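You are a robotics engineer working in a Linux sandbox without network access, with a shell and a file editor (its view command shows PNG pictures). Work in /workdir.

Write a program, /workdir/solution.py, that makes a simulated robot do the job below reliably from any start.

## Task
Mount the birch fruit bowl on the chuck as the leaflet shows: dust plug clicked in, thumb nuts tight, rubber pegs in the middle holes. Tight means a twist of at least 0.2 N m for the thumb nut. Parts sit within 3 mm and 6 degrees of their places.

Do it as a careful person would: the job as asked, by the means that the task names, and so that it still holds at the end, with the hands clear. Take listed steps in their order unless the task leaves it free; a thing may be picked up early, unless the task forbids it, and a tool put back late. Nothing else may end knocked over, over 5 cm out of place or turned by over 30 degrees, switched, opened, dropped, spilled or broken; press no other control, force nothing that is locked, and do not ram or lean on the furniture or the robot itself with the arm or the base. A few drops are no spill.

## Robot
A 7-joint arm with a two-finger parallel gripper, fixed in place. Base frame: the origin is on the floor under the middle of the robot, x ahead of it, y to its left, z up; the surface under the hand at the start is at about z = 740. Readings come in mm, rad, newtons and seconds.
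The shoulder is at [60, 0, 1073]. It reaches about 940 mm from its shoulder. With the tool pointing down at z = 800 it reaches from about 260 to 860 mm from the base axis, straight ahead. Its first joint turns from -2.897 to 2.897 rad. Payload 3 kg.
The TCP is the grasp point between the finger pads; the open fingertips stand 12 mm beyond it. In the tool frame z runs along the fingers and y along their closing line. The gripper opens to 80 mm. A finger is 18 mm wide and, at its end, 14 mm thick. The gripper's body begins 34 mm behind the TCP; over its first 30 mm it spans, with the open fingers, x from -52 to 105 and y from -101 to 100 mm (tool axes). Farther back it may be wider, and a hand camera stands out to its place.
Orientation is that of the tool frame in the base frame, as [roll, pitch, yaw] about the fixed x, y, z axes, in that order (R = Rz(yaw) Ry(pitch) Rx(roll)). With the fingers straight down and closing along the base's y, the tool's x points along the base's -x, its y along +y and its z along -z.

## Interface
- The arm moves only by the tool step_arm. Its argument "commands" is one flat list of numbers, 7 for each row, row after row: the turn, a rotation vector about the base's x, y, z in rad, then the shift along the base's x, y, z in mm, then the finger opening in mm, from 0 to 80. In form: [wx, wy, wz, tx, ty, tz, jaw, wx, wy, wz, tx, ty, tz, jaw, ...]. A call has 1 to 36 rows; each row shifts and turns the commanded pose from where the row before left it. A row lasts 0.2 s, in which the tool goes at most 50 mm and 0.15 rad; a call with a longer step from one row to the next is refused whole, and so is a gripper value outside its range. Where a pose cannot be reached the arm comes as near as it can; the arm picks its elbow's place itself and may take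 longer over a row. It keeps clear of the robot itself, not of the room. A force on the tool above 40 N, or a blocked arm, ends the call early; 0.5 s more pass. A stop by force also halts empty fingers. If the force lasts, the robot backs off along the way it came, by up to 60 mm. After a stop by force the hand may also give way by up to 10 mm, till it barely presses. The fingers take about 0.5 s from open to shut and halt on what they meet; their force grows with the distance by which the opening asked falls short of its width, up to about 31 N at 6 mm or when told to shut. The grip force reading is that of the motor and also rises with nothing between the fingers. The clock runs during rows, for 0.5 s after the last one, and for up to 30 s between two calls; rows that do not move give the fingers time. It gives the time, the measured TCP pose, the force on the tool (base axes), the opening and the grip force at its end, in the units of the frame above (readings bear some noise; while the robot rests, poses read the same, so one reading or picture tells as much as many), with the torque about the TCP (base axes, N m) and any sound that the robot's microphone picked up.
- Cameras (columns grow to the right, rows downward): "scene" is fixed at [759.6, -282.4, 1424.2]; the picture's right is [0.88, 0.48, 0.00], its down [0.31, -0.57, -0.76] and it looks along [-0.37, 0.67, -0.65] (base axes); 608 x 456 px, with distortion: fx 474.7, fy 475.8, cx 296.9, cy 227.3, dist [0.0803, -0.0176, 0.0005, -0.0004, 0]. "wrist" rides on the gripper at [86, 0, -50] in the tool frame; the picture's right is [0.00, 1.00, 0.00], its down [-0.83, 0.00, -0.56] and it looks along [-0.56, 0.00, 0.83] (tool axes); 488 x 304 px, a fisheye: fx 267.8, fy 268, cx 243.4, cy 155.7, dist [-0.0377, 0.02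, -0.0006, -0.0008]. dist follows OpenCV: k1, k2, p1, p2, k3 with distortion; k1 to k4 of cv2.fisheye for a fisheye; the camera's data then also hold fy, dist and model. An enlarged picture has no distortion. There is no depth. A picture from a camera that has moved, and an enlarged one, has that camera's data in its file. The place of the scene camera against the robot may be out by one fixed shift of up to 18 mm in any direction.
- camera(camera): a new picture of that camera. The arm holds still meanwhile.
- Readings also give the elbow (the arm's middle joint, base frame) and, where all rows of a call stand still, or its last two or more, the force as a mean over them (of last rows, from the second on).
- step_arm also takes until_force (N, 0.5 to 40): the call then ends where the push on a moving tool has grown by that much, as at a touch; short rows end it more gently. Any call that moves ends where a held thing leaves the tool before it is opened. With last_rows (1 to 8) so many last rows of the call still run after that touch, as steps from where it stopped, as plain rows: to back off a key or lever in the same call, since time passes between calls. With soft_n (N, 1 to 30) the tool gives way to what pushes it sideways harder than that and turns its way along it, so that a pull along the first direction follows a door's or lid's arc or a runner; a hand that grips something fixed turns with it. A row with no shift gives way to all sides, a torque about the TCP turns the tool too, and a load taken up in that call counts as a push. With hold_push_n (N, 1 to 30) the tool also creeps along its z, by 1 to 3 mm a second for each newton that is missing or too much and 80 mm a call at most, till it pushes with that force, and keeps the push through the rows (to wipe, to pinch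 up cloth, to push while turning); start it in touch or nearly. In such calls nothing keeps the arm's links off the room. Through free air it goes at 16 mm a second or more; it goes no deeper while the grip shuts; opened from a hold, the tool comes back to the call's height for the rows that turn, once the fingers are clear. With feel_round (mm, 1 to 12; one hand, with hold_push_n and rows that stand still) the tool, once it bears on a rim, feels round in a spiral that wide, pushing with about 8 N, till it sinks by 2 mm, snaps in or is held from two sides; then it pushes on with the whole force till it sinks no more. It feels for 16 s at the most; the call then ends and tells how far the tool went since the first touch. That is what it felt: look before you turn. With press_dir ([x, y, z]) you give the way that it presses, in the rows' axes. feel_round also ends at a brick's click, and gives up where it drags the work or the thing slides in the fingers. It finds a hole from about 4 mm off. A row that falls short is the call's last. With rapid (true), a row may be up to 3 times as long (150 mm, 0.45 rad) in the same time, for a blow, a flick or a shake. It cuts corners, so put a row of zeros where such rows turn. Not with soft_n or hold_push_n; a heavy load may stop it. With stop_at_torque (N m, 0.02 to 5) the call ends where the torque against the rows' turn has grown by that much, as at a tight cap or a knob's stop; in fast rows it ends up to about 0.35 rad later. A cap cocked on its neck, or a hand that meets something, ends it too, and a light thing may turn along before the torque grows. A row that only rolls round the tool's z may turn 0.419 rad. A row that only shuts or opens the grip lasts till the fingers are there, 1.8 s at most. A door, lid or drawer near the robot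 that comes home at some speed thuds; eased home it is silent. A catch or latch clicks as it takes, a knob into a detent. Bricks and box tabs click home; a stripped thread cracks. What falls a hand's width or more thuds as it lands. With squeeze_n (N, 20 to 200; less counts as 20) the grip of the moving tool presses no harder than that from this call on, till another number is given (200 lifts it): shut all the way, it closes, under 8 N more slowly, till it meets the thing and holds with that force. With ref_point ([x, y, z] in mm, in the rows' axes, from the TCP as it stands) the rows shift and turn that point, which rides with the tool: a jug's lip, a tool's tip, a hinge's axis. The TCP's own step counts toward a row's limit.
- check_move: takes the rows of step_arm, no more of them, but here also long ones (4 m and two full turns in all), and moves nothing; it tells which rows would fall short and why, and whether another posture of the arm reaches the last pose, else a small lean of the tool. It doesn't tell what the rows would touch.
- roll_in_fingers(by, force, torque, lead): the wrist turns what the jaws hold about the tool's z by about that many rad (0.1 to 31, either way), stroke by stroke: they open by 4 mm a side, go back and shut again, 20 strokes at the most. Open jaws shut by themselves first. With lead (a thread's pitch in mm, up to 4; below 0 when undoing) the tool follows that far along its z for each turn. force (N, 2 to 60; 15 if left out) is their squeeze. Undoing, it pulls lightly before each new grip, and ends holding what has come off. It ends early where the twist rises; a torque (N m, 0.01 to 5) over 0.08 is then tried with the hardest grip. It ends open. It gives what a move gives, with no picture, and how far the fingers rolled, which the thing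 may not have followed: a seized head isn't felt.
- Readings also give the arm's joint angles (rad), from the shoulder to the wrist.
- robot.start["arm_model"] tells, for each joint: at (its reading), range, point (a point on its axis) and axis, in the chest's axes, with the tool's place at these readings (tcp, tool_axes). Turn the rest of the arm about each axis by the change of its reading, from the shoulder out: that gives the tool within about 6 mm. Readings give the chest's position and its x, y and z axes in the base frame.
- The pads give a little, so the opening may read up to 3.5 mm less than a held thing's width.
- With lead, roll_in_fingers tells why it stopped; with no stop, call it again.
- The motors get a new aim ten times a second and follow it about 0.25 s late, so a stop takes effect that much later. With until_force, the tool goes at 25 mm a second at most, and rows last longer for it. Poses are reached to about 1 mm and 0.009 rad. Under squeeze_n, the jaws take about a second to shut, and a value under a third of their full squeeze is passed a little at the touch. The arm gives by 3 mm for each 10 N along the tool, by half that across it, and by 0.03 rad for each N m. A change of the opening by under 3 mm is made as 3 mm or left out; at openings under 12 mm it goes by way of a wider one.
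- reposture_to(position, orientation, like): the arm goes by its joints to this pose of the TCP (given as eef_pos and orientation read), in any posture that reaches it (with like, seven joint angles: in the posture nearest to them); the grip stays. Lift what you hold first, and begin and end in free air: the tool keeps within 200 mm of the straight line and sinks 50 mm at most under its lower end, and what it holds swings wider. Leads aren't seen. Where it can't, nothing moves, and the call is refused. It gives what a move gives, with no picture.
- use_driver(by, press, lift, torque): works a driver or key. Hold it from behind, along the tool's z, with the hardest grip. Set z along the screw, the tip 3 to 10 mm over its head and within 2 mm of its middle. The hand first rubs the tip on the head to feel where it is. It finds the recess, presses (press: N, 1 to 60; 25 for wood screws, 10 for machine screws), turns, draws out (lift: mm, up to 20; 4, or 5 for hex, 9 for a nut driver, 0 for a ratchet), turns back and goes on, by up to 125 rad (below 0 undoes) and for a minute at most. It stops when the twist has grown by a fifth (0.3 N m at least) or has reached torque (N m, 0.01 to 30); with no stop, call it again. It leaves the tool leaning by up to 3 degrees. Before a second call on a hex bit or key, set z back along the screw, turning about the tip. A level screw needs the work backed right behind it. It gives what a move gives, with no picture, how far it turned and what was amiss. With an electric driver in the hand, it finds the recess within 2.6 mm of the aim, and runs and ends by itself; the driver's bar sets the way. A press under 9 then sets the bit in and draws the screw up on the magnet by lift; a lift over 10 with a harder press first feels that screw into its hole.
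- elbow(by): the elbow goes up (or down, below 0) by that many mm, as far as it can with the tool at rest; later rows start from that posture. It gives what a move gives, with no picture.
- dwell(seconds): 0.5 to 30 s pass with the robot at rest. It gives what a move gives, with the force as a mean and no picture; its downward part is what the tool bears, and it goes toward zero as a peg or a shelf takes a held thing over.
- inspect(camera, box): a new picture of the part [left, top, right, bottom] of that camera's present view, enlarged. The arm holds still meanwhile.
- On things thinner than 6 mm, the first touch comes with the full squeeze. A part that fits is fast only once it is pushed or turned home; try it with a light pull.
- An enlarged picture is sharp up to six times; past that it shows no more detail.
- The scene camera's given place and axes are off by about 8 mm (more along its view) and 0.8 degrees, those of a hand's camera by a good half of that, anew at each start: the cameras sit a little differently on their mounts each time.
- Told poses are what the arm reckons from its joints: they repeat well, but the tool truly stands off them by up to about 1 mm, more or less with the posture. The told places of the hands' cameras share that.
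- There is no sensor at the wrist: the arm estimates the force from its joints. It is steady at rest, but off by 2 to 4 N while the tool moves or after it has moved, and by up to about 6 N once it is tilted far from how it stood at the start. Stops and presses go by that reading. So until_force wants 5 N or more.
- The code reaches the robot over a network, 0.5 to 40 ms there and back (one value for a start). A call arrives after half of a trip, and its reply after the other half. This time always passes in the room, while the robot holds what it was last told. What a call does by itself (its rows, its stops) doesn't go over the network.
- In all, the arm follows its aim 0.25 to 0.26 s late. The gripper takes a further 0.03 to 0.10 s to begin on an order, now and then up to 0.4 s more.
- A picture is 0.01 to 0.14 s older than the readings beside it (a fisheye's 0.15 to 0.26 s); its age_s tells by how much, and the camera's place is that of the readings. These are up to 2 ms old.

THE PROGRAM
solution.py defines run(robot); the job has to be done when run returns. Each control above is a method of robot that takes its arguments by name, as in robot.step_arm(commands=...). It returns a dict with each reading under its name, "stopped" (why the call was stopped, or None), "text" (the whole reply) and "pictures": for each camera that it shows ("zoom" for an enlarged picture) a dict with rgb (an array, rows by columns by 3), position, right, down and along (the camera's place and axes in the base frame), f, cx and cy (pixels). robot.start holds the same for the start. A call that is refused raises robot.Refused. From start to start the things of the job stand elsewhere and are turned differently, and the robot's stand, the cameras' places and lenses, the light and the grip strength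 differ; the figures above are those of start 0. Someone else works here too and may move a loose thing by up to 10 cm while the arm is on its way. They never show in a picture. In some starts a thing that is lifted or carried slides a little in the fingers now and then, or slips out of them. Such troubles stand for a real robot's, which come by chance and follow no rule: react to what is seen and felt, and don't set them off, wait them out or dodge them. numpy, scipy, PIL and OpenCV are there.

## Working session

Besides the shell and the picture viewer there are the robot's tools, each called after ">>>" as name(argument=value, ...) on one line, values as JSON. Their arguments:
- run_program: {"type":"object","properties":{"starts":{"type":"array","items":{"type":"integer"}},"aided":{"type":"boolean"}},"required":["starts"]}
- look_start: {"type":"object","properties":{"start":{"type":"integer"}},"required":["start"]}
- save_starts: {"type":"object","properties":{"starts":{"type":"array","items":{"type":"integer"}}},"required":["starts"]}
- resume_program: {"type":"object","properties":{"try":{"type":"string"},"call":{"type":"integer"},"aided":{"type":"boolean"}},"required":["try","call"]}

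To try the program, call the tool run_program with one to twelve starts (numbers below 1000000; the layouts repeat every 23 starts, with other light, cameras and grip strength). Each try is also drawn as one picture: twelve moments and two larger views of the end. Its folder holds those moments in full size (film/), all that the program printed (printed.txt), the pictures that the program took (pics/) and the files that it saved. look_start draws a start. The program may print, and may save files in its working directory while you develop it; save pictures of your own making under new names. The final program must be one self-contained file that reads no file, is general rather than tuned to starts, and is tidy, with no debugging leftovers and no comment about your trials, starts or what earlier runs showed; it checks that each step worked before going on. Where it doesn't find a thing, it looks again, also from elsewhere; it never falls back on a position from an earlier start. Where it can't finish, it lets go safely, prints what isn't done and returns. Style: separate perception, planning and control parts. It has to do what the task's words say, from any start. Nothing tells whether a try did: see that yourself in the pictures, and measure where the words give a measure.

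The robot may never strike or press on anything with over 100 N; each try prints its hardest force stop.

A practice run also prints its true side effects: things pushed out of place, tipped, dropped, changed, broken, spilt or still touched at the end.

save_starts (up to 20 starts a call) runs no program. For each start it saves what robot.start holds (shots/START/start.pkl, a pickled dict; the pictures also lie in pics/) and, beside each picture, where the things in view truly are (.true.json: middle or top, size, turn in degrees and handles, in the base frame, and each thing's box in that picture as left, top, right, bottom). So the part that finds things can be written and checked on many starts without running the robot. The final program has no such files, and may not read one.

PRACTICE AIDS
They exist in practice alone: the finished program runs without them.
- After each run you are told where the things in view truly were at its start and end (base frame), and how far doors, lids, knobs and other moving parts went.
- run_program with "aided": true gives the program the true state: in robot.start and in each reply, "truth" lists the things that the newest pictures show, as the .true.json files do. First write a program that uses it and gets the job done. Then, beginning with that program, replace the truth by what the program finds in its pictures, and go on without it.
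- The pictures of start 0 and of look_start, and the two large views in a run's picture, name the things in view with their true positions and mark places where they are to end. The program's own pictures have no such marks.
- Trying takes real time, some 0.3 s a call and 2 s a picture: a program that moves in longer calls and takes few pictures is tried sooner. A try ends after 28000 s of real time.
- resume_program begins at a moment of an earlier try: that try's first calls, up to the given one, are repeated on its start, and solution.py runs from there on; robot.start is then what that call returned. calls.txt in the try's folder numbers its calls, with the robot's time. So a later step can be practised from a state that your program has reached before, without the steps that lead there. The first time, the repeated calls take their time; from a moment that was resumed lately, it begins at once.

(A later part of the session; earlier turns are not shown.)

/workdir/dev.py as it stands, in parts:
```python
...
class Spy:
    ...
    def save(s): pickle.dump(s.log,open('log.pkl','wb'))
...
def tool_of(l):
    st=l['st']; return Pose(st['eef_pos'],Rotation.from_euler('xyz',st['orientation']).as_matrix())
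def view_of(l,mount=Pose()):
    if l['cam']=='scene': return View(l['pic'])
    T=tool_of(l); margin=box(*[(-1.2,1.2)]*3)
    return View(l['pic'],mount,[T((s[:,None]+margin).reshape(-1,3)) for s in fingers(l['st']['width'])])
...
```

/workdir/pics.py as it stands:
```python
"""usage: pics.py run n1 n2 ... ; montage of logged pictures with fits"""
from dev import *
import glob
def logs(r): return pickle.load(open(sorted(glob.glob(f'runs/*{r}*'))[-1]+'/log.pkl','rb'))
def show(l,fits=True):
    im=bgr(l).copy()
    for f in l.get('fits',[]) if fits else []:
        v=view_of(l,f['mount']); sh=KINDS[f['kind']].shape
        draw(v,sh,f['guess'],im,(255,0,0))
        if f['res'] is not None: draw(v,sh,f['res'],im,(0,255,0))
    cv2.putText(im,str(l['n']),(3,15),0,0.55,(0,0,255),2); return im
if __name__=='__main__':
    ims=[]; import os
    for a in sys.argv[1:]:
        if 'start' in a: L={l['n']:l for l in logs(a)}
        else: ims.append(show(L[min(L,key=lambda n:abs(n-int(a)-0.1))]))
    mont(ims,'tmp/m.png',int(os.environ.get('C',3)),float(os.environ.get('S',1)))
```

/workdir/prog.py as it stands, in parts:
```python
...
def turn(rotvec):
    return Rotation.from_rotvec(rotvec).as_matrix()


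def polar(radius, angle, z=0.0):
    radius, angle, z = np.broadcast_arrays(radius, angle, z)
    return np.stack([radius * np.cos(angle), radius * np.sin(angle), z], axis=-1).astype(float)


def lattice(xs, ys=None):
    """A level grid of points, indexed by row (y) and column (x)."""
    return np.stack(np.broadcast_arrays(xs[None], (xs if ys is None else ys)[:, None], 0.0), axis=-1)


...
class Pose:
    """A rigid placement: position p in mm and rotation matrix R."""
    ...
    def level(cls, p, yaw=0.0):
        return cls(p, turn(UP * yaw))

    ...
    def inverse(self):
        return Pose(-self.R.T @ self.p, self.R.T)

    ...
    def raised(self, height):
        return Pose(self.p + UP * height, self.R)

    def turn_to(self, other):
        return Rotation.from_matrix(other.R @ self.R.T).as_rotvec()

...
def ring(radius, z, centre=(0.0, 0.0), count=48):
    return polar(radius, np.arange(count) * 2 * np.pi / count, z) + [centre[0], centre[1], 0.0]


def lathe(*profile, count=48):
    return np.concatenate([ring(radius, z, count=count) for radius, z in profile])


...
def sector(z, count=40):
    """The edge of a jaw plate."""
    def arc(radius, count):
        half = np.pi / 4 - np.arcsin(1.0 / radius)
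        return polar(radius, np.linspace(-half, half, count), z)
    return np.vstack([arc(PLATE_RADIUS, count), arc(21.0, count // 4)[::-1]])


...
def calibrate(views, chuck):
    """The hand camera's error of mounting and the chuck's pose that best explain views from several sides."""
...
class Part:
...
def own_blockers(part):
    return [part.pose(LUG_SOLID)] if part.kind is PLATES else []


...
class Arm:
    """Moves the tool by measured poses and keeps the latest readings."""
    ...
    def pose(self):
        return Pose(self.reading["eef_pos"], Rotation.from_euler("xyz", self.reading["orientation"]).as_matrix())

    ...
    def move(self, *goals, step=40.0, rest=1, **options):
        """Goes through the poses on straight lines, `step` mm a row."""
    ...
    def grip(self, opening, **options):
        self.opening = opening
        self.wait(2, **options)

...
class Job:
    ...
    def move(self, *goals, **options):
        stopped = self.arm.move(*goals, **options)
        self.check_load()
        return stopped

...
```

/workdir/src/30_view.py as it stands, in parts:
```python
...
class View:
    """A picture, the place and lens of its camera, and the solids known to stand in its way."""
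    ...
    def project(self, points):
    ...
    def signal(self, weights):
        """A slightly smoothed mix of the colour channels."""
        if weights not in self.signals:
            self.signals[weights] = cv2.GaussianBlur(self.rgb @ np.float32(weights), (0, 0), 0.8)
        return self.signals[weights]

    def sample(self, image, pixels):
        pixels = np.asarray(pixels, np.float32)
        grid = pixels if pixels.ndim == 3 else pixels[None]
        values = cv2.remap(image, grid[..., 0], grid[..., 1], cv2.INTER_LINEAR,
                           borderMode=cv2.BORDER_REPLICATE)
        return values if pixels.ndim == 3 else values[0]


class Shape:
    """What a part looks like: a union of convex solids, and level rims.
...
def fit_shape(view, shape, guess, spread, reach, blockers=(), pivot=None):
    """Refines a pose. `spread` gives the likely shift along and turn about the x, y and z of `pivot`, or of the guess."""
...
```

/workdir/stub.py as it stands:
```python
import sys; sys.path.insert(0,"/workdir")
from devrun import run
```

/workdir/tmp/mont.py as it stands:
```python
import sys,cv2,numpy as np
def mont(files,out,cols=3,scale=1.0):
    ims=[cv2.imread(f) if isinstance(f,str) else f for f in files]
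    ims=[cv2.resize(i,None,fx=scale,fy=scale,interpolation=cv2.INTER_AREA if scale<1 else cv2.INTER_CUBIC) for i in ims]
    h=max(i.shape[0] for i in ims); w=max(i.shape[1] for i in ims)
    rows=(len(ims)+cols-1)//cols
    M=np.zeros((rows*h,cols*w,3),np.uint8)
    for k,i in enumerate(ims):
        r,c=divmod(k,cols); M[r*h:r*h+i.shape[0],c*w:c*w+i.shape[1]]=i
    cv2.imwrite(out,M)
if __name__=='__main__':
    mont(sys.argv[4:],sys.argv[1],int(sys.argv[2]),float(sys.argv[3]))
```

View /workdir/tmp/m.png

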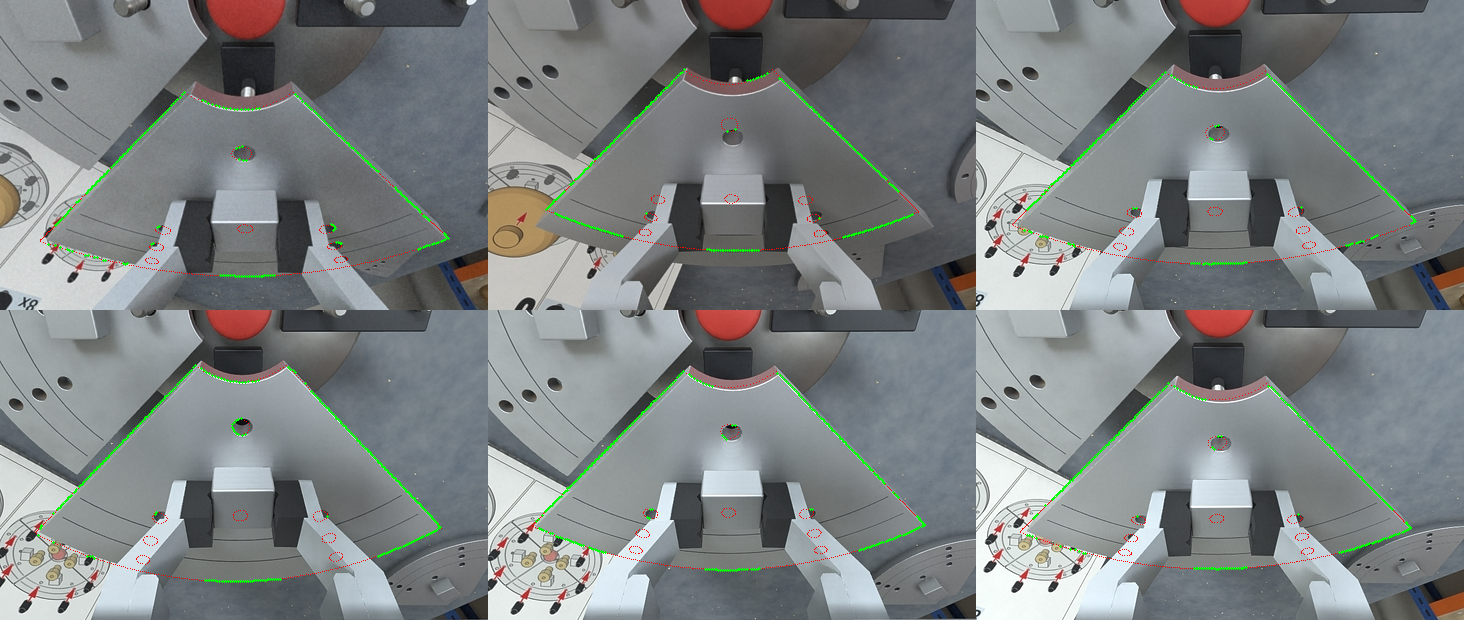

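```bash
cd /workdir && cat > t_groove.py <<'E'
from pics import *
ims=[];P=[]
for r in ('46','49','55'):
  for l in logs('024_start'+r):
    for f in l.get('fits',[]):
      if f['kind']==1 and f['what']=='sight' and len(P)<9:
        v=view_of(l,f['mount']); g=f['guess']; a=fit_shape(v,PLATE,g,[3,3,3,0,0,0.05],2.0,[g(LUG_SOLID)])
        R=np.arange(85,130,0.1); A=np.linspace(-0.75,0.75,60)
        im=v.sample(v.signal(BRIGHT),v.project(a.pose(polar(R[None],A[:,None],8.0)))); p=np.median(im,0); P.append(p/np.median(p))
        if len(P)==2:
            X=lattice(np.arange(10,135,0.2),np.arange(-95,95,0.2))+[0,0,8]; ims.append(np.uint8(v.sample(v.rgb,v.project(a.pose(X)))[...,::-1]).transpose(1,0,2))
p=np.mean(P,0)
for lo,hi in ((90,100),(106,116)):
    m=(R>lo)&(R<hi); i=np.flatnonzero(m)[p[m].argmin()]; print(R[i],p[i-10:i+11:2].round(2))
cv2.imwrite('tmp/m.png',ims[0])
E
python3 t_groove.py
```

```text
96.49999999999935 [0.97 0.95 0.93 0.9  0.89 0.88 0.89 0.91 0.94 0.97 0.99]
111.09999999999852 [0.99 0.97 0.94 0.92 0.9  0.9  0.9  0.93 0.96 0.99 1.01]
```

View /workdir/tmp/m.png

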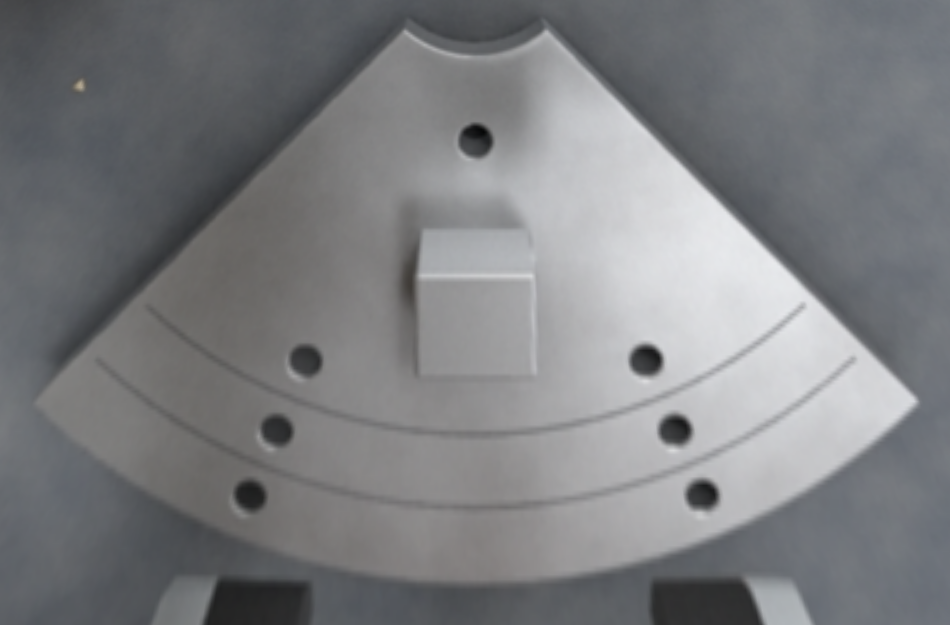

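```bash
cd /workdir && cat > t_held2.py <<'E'
from pics import *
import multiprocessing as mp
def groove(r): return np.vstack([polar(r+0.45,np.linspace(-0.74,0.74,30),8.0),polar(r-0.45,np.linspace(0.74,-0.74,30),8.0)])
holes=[(ring(3.1, PLATE_TOP, hole, 24), -1) for hole in PLATE_HOLES]; top=[(sector(8.0),1)]; gr=[(groove(r),-1) for r in (96.5,111.1)]
sil=[np.vstack([sector(0.0),sector(8.0)])]
SH={'base':Shape(BRIGHT,rims=holes+top,shine=0.4),'groove':Shape(BRIGHT,rims=holes+top+gr,shine=0.4),'all':Shape(BRIGHT,sil,rims=holes+top+gr,shine=0.4),
 'all+':Shape(BRIGHT,sil,rims=holes*3+top+gr,shine=0.4)}
def held(v,sh,p,T):
    piv=Pose(p.spot,T.R); best=None
    for x,z,sw in [(0,0,0),*itertools.product((-2,0,2),(-1.5,1,3.5),(-0.1,-0.05,0,0.05,0.1))]:
        g=piv@Pose((x,0,z),turn([0,sw,0]))@piv.inverse()@p.pose
        a=fit_shape(v,sh,g,[1.5,0.7,1.5,0.005,0.03,0.02],1.5,own_blockers(p),piv)
        if best is None: first=a
        if best is None or a.support>best.support: best=a
    return first,best
def one(r):
    out=[]
    for l in logs(r):
        for f in l.get('fits',[]):
            if f['kind']==1 and f['what']=='held':
                v=view_of(l,f['mount']); p=Part(PLATES,f['guess']); T=tool_of(l)
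                out.append((r[-2:],l['n'],{k:[[a.support,*(T.R.T@(a.pose(PLATES.pinch)-p.spot)),(T.R.T@p.pose.turn_to(a.pose))[1]*1000] for a in held(v,sh,p,T)] for k,sh in SH.items()}))
    return out
if __name__=='__main__':
    R=sum(mp.Pool(2).map(one,[f'024_start{s}' for s in (47,48,49,53,55,57)]),[]); pickle.dump(R,open('tmp/held2.pkl','wb'))
    for k in SH:
        for i in (0,1):
            A=np.array([x[2][k][i] for x in R]); print(k,i,'min',A[:,0].min().round(2),'med',np.median(A,0),'mad',np.mean(abs(A-np.median(A,0)),0))
    for x in R:
        if abs(np.array(x[2]['all+'][1][1:4])).max()>1.2 or x[2]['base'][0][0]<0.7: print(x[0],x[1],*[np.array(x[2][k][1]).round(1) for k in SH],np.array(x[2]['all+'][0]).round(2))
E
time python3 t_held2.py
```

```text
base 0 min 0.41 med [ 0.81  0.06 -0.08 -0.41 -3.27] mad [0.09 0.56 0.46 0.52 8.28]
base 1 min 0.78 med [ 0.84 -0.09  0.1  -0.27 -1.98] mad [ 0.04  0.75  0.48  1.05 15.78]
groove 0 min 0.41 med [ 0.86  0.1   0.03 -0.45  0.71] mad [ 0.08  0.64  0.43  0.56 10.92]
groove 1 min 0.72 med [ 0.9  -0.11  0.13 -0.49  1.57] mad [ 0.04  0.75  0.49  0.47 14.49]
all 0 min 0.29 med [ 0.81 -0.05  0.14 -0.36 -0.11] mad [0.09 0.59 0.4  0.5  8.98]
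all 1 min 0.67 med [ 0.83 -0.22  0.04 -0.37  1.69] mad [ 0.05  0.77  0.45  0.47 13.99]
all+ 0 min 0.29 med [ 0.82 -0.07  0.1  -0.33 -0.56] mad [0.09 0.65 0.45 0.46 9.48]
all+ 1 min 0.69 med [ 0.84 -0.22  0.14 -0.33  0.96] mad [ 0.05  0.72  0.48  0.44 14.07]
47 109 [  0.9  -1.3   0.3   1.4 -63.1] [  0.9  -1.4   0.2   1.4 -60.2] [  0.9  -1.4   0.2   1.4 -60.4] [  0.9  -1.4   0.2   1.4 -59.8] [  0.89  -1.39   0.18   1.42 -60.65]
48 114 [ 0.8  2.8 -0.2 -1.1  4.6] [ 0.9  2.7 -0.2 -0.7 -0.6] [ 0.8  1.7  0.2 -0.2 -2.6] [ 0.8  1.9  0.4 -0.3 -2.3] [ 0.8   1.86  0.37 -0.26 -2.29]
48 120 [ 0.8 -0.9  0.6  0.1 87.9] [ 0.9 -0.8  0.6 -0.2 90.7] [ 0.9 -1.   0.6  0.  88.3] [ 0.9 -1.   0.6  0.1 88.1] [ 0.29 -0.07 -0.08  0.19 18.21]
48 126 [ 0.9 -1.2  1.1  1.  61.7] [ 0.9 -1.1  1.1  0.7 65.1] [ 0.7 -2.5  0.   1.4 66.4] [ 0.8 -1.2  1.1  0.9 63.8] [  0.38  -0.05   0.16   1.24 -11.16]
48 132 [ 1.  -2.   0.3  1.7 81.9] [ 0.9 -1.9  0.3  1.5 83. ] [ 0.9 -2.   0.4  1.5 77.2] [ 0.9 -2.   0.4  1.6 77.3] [ 0.86 -2.    0.38  1.55 77.34]
49 97 [ 0.8 -0.5  0.2 -1.  -7.2] [ 0.8 -0.5  0.2 -1.1 -7.4] [ 0.7 -0.8 -0.1 -1.1 -1.9] [ 0.8 -0.6  0.2 -1.1 -9.7] [ 0.73 -0.64  0.17 -0.99 -7.29]
53 99 [ 0.8  1.2  1.3  0.3 10.1] [ 0.9  1.3  1.4  0.1 10.9] [ 0.8  1.3  1.4  0.1 12.7] [ 0.8  1.3  1.4  0.1 13.2] [ 0.84  1.27  1.4   0.11 10.29]
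53 112 [ 0.8 -1.  -0.8 -0.8  8.9] [ 0.8 -1.  -0.8 -0.9 10.1] [ 0.8 -1.1 -0.8 -0.8  8.9] [ 0.8 -1.1 -0.8 -0.8  8.7] [ 0.74 -1.1  -0.75 -0.82  8.36]
55 108 [ 0.8 -1.4 -0.4  0.2 -1.6] [ 0.9 -1.6 -0.3  0.1  2.3] [ 0.8 -1.6 -0.3  0.2  3.1] [ 0.8 -1.6 -0.3  0.2  1.2] [ 0.81 -1.58 -0.32  0.21  1.68]
57 82 [ 0.8 -1.5  0.4 -0.4 -0.7] [ 0.9 -1.4  0.4 -0.7  2.9] [ 0.8 -1.5  0.5 -0.6  2.2] [ 0.8 -1.5  0.5 -0.6  1.9] [ 0.78 -1.52  0.45 -0.59  2.22]
57 129 [  0.8   1.5  -0.1   1.7 -17.9] [ 0.8  1.5 -0.2  0.9  2.9] [ 0.8  1.4 -0.2  0.9  2.3] [ 0.8  1.4 -0.2  0.9  2.4] [ 0.77  1.47 -0.17  0.91 -0.06]
real	1m16.302s
user	2m20.148s
sys	0m0.310s
```

```bash
cd /workdir
cat > t_cal3.py <<'E'
from pics import *
import multiprocessing as mp
def one(r):
    L=[l for l in logs(r) if l['extra'] is None and l['cam']=='wrist']; ex=logs(r)[-1]['extra']; M=Pose(*ex['mount']); C=Pose.level(*ex['chuck'])
    wide=[view_of(l) for l in L if l['pic'].get('model')=='fisheye']; zoom=[view_of(l) for l in L if l['pic'].get('model')!='fisheye'][3:]
    g=Pose.level(C.p+[3,-3,1],C.yaw+0.01); o=[r[-2:],len(wide),len(zoom)]
    for vs in (zoom,zoom+wide[1:2]):
        res=calibrate(vs,g)
        o+=[res[0].p-M.p,(M.turn_to(res[0])*1000).round(1),res[1].p-C.p,'|'] if res else ['none']
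    return o
if __name__=='__main__':
    for o in mp.Pool(2).map(one,[f'024_start{s}' for s in range(46,58)]): print(*o)
E
time python3 t_cal3.py
```

```text
46 10 8 [0.67 0.46 0.  ] [ 2.3 -3.4  1.9] [-0.01 -0.01 -0.01] | [-0.92 -0.33 -0.05] [-1.7  4.5 -0.3] [ 0.   -0.03  0.  ] |
47 10 8 [ 0.5   1.27 -0.21] [ 6.6 -2.4 -0.2] [ 0.06 -0.06  0.07] | [ 0.09  0.26 -0.12] [ 1.5 -0.2 -9.1] [ 0.01 -0.09 -0.03] |
48 14 8 [-0.07  0.93 -0.07] [ 4.7  0.4 -3.1] [ 0.02  0.07 -0.01] | [-0.07  0.93 -0.07] [ 4.7  0.4 -3.1] [ 0.02  0.07 -0.01] |
49 10 8 [ 0.23  0.7  -0.11] [ 3.6 -1.2  5.9] [0.07 0.01 0.01] | [-1.38 -0.32 -0.17] [-1.5  6.9  1.2] [0.04 0.   0.  ] |
50 10 8 [ 1.39  1.71 -0.31] [ 8.8 -7.   6.9] [0.01 0.04 0.05] | [-0.09  0.22 -0.17] [1.3 0.5 5.9] [-0.02  0.01 -0.02] |
51 10 8 [ 0.33  0.9  -0.21] [ 4.9 -1.9 -2. ] [-0.01  0.03 -0.02] | [-0.41  0.2  -0.18] [ 1.2  2.2 -5.3] [-0.03  0.03 -0.08] |
52 12 8 [0.95 1.26 0.15] [ 6.5 -4.8 -1.8] [ 0.05 -0.01 -0.01] | [0.95 1.26 0.15] [ 6.5 -4.8 -1.8] [ 0.05 -0.01 -0.01] |
53 10 7 [-0.2   0.64 -0.07] [3.6 1.2 1.3] [ 0.05 -0.   -0.09] | [-0.36 -0.33 -0.25] [-1.9  2.   2.3] [-0.01 -0.03  0.07] |
54 10 8 [ 0.41  0.59 -0.06] [ 3.2 -2.2 -4.2] [0.   0.05 0.02] | [ 0.38 -0.2  -0.03] [-1.  -2.1 -3. ] [0.   0.03 0.01] |
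55 10 8 [-0.   -0.26 -0.8 ] [-1.6 -0.4 -4.6] [-0.05  0.13  0.04] | [-1.64 -0.98 -0.81] [-5.8  8.  -7.6] [-0.07  0.14  0.23] |
56 10 8 [ 0.55  0.18 -0.18] [ 0.9 -3.   5.2] [0.01 0.02 0.02] | [-0.65 -0.23 -0.19] [-1.1  3.3 -0.9] [-0.01  0.01 -0.01] |
57 10 8 [ 0.66  0.43 -0.18] [ 2.3 -3.6  3.1] [ 0.   -0.02 -0.02] | [-0.77  0.31 -0.22] [ 1.6  4.  -3.6] [ 0.   -0.01 -0.01] |
real	0m51.261s
user	1m37.800s
sys	0m1.286s
```

```bash
cd /workdir && cat > solution.py <<'E'
import sys; sys.path.insert(0,"/workdir")
from dev import *
def run(robot):
    s=Spy(robot); arm=Arm(s); arm.opening=0.0; R=arm.pose.R
    def at(dx,dy,z): return Pose((520.3+dx,-79.9+dy,894.7+z),R)
    def truth():
        T=s.camera(camera='scene')['truth']
        P=[t for t in T if t['name']=='rubber peg']; B=[t for t in T if 'bowl' in t['name']][0]
        return len(P),[(t['centre'],t['tilt']) for t in P if t['tilt']>3 or abs(t['centre'][2]-836)>1],B['centre'],B['tilt']
    for i,(r,a) in enumerate([(2,0.5),(2.5,1.2),(3,2.0),(2,2.8),(2.5,3.5),(3,4.3),(2,5.1),(2.5,5.9),(1.6,0.8),(1.8,0.4),(2.2,0.8),(1.8,2.4)]):
        d=polar(r,a)[:2]
        arm.move(at(*d,34)); arm.move(at(*d,22),step=5.0)
        st=arm.move(at(*d,-1.5),step=1.5,until_force=6.0); p=arm.pose.p-at(0,0,0).p; F=arm.reading['contact_force']
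        arm.grip(59.0); h=arm.heard
        arm.move(at(0,0,100)); h=h or arm.heard; T=truth()
        print(i,d.round(1),p.round(1),F,'HEARD' if h else '',T)
        if T[1]: break
        b=np.array(T[2])
        arm.move(Pose((b[0]+0.5,b[1],894.7),R),step=20.0); arm.grip(0.0); arm.move(arm.pose.raised(34),step=8.0)
    s.save()
E
```

```text
(no output)
```

>>> resume_program(try="024_start56", call=468, aided=true)

```text
start 56: the program ran to its end; ended at 994 s after 52 calls; force stops 0; side effects: none; picture: runs/029_start56/film.png
truly, at the start (base frame, mm): jaw plate middle [385.0, 49.0, 750.0], turned 83.0 degrees; jaw plate middle [598.0, 72.0, 750.0], turned 81.0 degrees; jaw plate middle [704.0, 335.0, 750.0], turned -59.0 degrees; jaw plate middle [384.0, 235.0, 750.0], turned -7.0 degrees; rubber peg middle [445.0, -465.0, 761.0], turned -90.0 degrees; rubber peg middle [445.0, -511.0, 761.0], turned -90.0 degrees; rubber peg middle [495.0, -465.0, 761.0], turned -90.0 degrees; rubber peg middle [495.0, -511.0, 761.0], turned -90.0 degrees; rubber peg middle [545.0, -465.0, 761.0], turned -90.0 degrees; rubber peg middle [545.0, -511.0, 761.0], turned -90.0 degrees; rubber peg middle [595.0, -465.0, 761.0], turned -90.0 degrees; rubber peg middle [595.0, -511.0, 761.0], turned -90.0 degrees; birch fruit bowl middle [586.0, -305.0, 772.0], turned -83.0 degrees; dust plug middle [350.0, -201.0, 753.0], turned -174.0 degrees; thumb nut middle [419.0, -101.0, 752.0], turned -60.0 degrees; thumb nut middle [375.0, -258.0, 752.0], turned -103.0 degrees
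truly, at the end (base frame, mm): jaw plate middle [570.0, -30.0, 832.0], turned 45.0 degrees; jaw plate middle [570.0, -130.0, 832.0], turned -45.0 degrees; jaw plate middle [470.0, -30.0, 832.0], turned 135.0 degrees; jaw plate middle [470.0, -130.0, 832.0], turned -135.0 degrees; rubber peg middle [424.0, -41.0, 836.0], turned -70.0 degrees; rubber peg middle [480.0, 16.0, 836.0], turned 2.0 degrees; rubber peg middle [424.0, -119.0, 836.0], turned -68.0 degrees; rubber peg middle [480.0, -176.0, 836.0], turned -44.0 degrees; rubber peg middle [560.0, 16.0, 836.0], turned -113.0 degrees; rubber peg middle [559.0, -176.0, 837.0], turned -48.0 degrees; rubber peg middle [615.0, -40.0, 836.0], turned -22.0 degrees; rubber peg middle [616.0, -120.0, 836.0], turned -43.0 degrees; birch fruit bowl middle [521.0, -79.0, 862.0], turned -152.0 degrees; chuck leaflet middle [847.0, -120.0, 873.0], turned -94.0 degrees
0 [1.8 1. ] [ 2.   0.7 12. ] [0.9, -2.5, -1.9]  (4, [], [521.0, -80.0, 862.0], 0)
1 [0.9 2.3] [ 0.6  2.1 11.8] [-1.2, -2.1, -0.9]  (4, [], [520.0, -80.0, 862.0], 0)
2 [-1.2  2.7] [-0.4  1.9 10.5] [3.1, -3.0, 1.5]  (4, [], [521.0, -80.0, 862.0], 0)
3 [-1.9  0.7] [-2.1  0.3 -0.1] [1.3, -1.1, 1.5]  (4, [], [518.0, -80.0, 862.0], 0)
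4 [-2.3 -0.9] [-1.6 -0.8 11.9] [3.1, -0.4, 2.2]  (4, [], [521.0, -80.0, 862.0], 0)
5 [-1.2 -2.7] [-0.2 -2.2 11.5] [3.2, 0.4, 1.1]  (4, [([559.0, -176.0, 837.0], 9)], [521.0, -79.0, 862.0], 0)
```

```bash
cd /workdir && cp stub.py solution.py
cat > t_bias.py <<'E'
from pics import *
def groove(r): return np.vstack([polar(r+0.45,np.linspace(-0.74,0.74,30),8.0),polar(r-0.45,np.linspace(0.74,-0.74,30),8.0)])
holes=[(ring(3.1, PLATE_TOP, hole, 24), -1) for hole in PLATE_HOLES]; top=[(sector(8.0),1)]; gr=[(groove(r),-1) for r in (96.5,111.1)]
def four(rims): return Shape(BRIGHT, rims=[(j(rim), sign) for j in JAWS for rim, sign in rims])
pegs=Shape(DARK,[PEG.solids[0]+s.p for s in PEGS.seats],spacing=0.5)
for r in (46,47,49,50,51,55,56,57):
    L=logs(f'024_start{r}'); mount=Pose(*L[-1]['extra']['mount']); C=Pose.level(*L[-1]['extra']['chuck'])
    for l in L:
        for f in l.get('fits',[]):
            if f['kind']==4 and f['what']=='held':
                v=view_of(l,mount); g=f['guess']; T=tool_of(l); H=turn(UP*T.heading)
                B=[g(s.corners) for s in BOWLS.bulk]; PB=[C(lathe((9,8),(9,27))+s.p*[1,1,0]) for s in PEGS.seats]; o=[]
                for sh,sp,bl in ((four(holes+top),[1,1,1,0,0,.004],PB),(four(holes+top+gr),[1,1,1,0,0,.004],PB),(four(holes+top+gr),[1,1,0,0,0,0],PB),(pegs,[1,1,0,0,0,0],[])):
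                    b=fit_shape(v,sh,C,sp,2.0,B+bl); o+=[H.T@(b.pose.p-C.p),round(b.support,2)]
                a=fit_shape(v,BOWL,g,[1,1,1,0,0,0],2.5); a2=fit_shape(v,BOWL,g,[1,1,1,.02,.02,0],2.5,pivot=Pose(g(BOWLS.pinch),H))
                print(r,*o,'| bowl',H.T@(a.pose.p-g.p),round(a.support,2),H.T@(a2.pose.p-g.p),(H.T@g.turn_to(a2.pose)*1000).round(),round(a2.support,2))
E
python3 t_bias.py | sed -E 's/ +/ /g'
```

```text
46 [ 0.45 -0.16 -0.55] 0.87 [ 0.36 -0.18 -0.6 ] 0.85 [ 0.52 -0.28 0. ] 0.81 [ 0.01 -0.71 0. ] 0.7 | bowl [-0.9 0.61 0.49] 0.82 [-0.89 0.42 0.52] [6. 4. 0.] 0.82
47 [ 0.51 -0.04 -0.12] 0.92 [ 0.25 -0.06 -0.36] 0.91 [ 0.48 -0.01 0. ] 0.85 [-0.4 0.37 0. ] 0.54 | bowl [0.17 0.63 0.25] 0.72 [0.18 0.36 0.31] [ 8. -4. -0.] 0.74
49 [-0.42 -0.78 -1.46] 0.91 [-0.54 -0.75 -1.48] 0.88 [-0.32 -0.31 0. ] 0.65 [-1.14 -0.03 0. ] 0.53 | bowl [-0.72 -0.33 0.18] 0.8 [-0.74 -0.31 0.14] [-1. -5. -0.] 0.79
50 [ 0.69 0.39 -2.73] 0.81 [ 0.7 0.25 -2.87] 0.76 [ 0.9 -1.14 0. ] 0.37 [ 0.37 -0.88 0. ] 0.42 | bowl [-0.43 0.6 -0.5 ] 0.62 [-0.36 0.35 -0.32] [10. -6. -0.] 0.7
51 [ 0.29 0.06 -0.4 ] 0.9 [-0.03 0.01 -0.73] 0.94 [ 0.22 -0.12 0. ] 0.83 [ 0.11 -0.79 0. ] 0.59 | bowl [-0.5 0.24 0.11] 0.76 [-0.47 0.05 0.08] [5. 4. 0.] 0.76
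55 [ 1.13 -0.88 -0.67] 0.91 [ 1.17 -0.91 -0.65] 0.71 [ 1.04 -0.39 0. ] 0.47 [ 0.73 -1.05 0. ] 0.87 | bowl [-1.16 0.51 0.1 ] 0.68 [-1.16 0.44 0.11] [3. 0. 0.] 0.71
56 [ 0.78 -0.35 0.09] 0.86 [ 0.53 -0.37 -0.07] 0.89 [ 0.56 -0.4 0. ] 0.89 [-0.34 -0.87 0. ] 0.81 | bowl [ 0.15 -0.38 0.41] 0.8 [ 0.12 -0.45 0.38] [ 2. -8. 0.] 0.8
57 [0.7 0.34 0.11] 0.93 [0.82 0.27 0.48] 0.92 [0.74 0.19 0. ] 0.89 [ 0.76 -0.63 0. ] 0.61 | bowl [0.27 1.78 0.13] 0.68 [0.26 1.49 0.29] [12. -0. -0.] 0.78
```

```bash
cd /workdir && cat > t_lag.py <<'E'
from pics import *
for r in (46,49,50,56,57):
    L=[l for l in logs(f'024_start{r}') if l['cam']=='wrist']
    T=[tool_of(l) for l in L]; c=np.array([View(l['pic']).told.p-t.p for l,t in zip(L,T)])
    A=np.concatenate([np.hstack([t.R,np.eye(3)]) for t in T]); x=np.linalg.lstsq(A,c.ravel(),rcond=None)[0]; res=(A@x-c.ravel()).reshape(-1,3)
    x0=np.linalg.lstsq(A[:,:3],c.ravel(),rcond=None)[0]; res0=(A[:,:3]@x0-c.ravel()).reshape(-1,3)
    F=[(t,View(l['pic']).told) for l,t in zip(L,T) if l['pic'].get('model')=='fisheye']; l0=F[0][0].inverse()@F[0][1]
    ang=np.array([(t@l0).turn_to(v) for t,v in F])*1000
    print(r,x,res.std(0),res0.std(0),'ang',ang.mean(0),ang.std(0))
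    if r==57:
        for l,t,d in list(zip(L,T,res0))[30:44]: print(l['n'],t.p.round(),round(t.heading,1),d)
E
python3 t_lag.py
```

```text
46 [ 86.15   0.   -50.47  -0.54  -0.28   0.27] [0.15 0.17 0.16] [0.26 0.27 0.17] ang [ 1.2  -1.4  -0.09] [0.92 0.86 0.5 ]
49 [ 86.24   0.03 -50.5    0.1    0.62   0.27] [0.18 0.17 0.16] [0.27 0.28 0.18] ang [0.32 0.1  0.48] [0.57 0.44 0.72]
50 [ 86.21   0.   -50.4   -0.01   0.61   0.36] [0.16 0.15 0.14] [0.27 0.27 0.14] ang [-0.94  0.99  0.33] [0.64 1.04 0.27]
56 [ 86.22   0.02 -50.46   0.56  -0.17   0.31] [0.18 0.15 0.17] [0.27 0.24 0.18] ang [-0.62 -0.11 -0.14] [0.48 0.67 0.41]
57 [ 86.19  -0.01 -50.46  -0.39   0.75   0.42] [0.16 0.15 0.17] [0.37 0.31 0.19] ang [0.45 1.04 0.61] [0.77 0.55 0.62]
87 [353. 525. 896.] 1.6 [-0.36 -0.45 -0.06]
89 [171. 425. 816.] 0.8 [ 0.1  -0.24  0.18]
94 [418. 453. 880.] -0.0 [ 0.45 -0.29  0.07]
100 [419. 452. 898.] 0.0 [ 0.64 -0.05  0.14]
102 [ 50. 650. 816.] -0.2 [ 0.89 -0.38 -0.29]
107 [288. 453. 880.] 0.0 [ 0.59 -0.22  0.28]
113 [285. 454. 895.] 0.0 [ 0.56 -0.18  0.1 ]
115 [226. 814. 800.] -1.0 [ 1.22 -0.95 -0.15]
119 [224. 817. 804.] -1.0 [ 0.96 -0.94 -0.3 ]
123 [208. 818. 808.] -1.3 [ 1.11 -1.01 -0.54]
129 [353. 384. 884.] -1.6 [ 0.92 -1.12 -0.3 ]
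134 [353. 349. 889.] -1.6 [ 0.86 -1.   -0.29]
137 [354. 238. 822.] 1.0 [0.01 0.04 0.15]
143 [354. 491. 885.] 1.4 [ 0.23 -0.37 -0.32]
```

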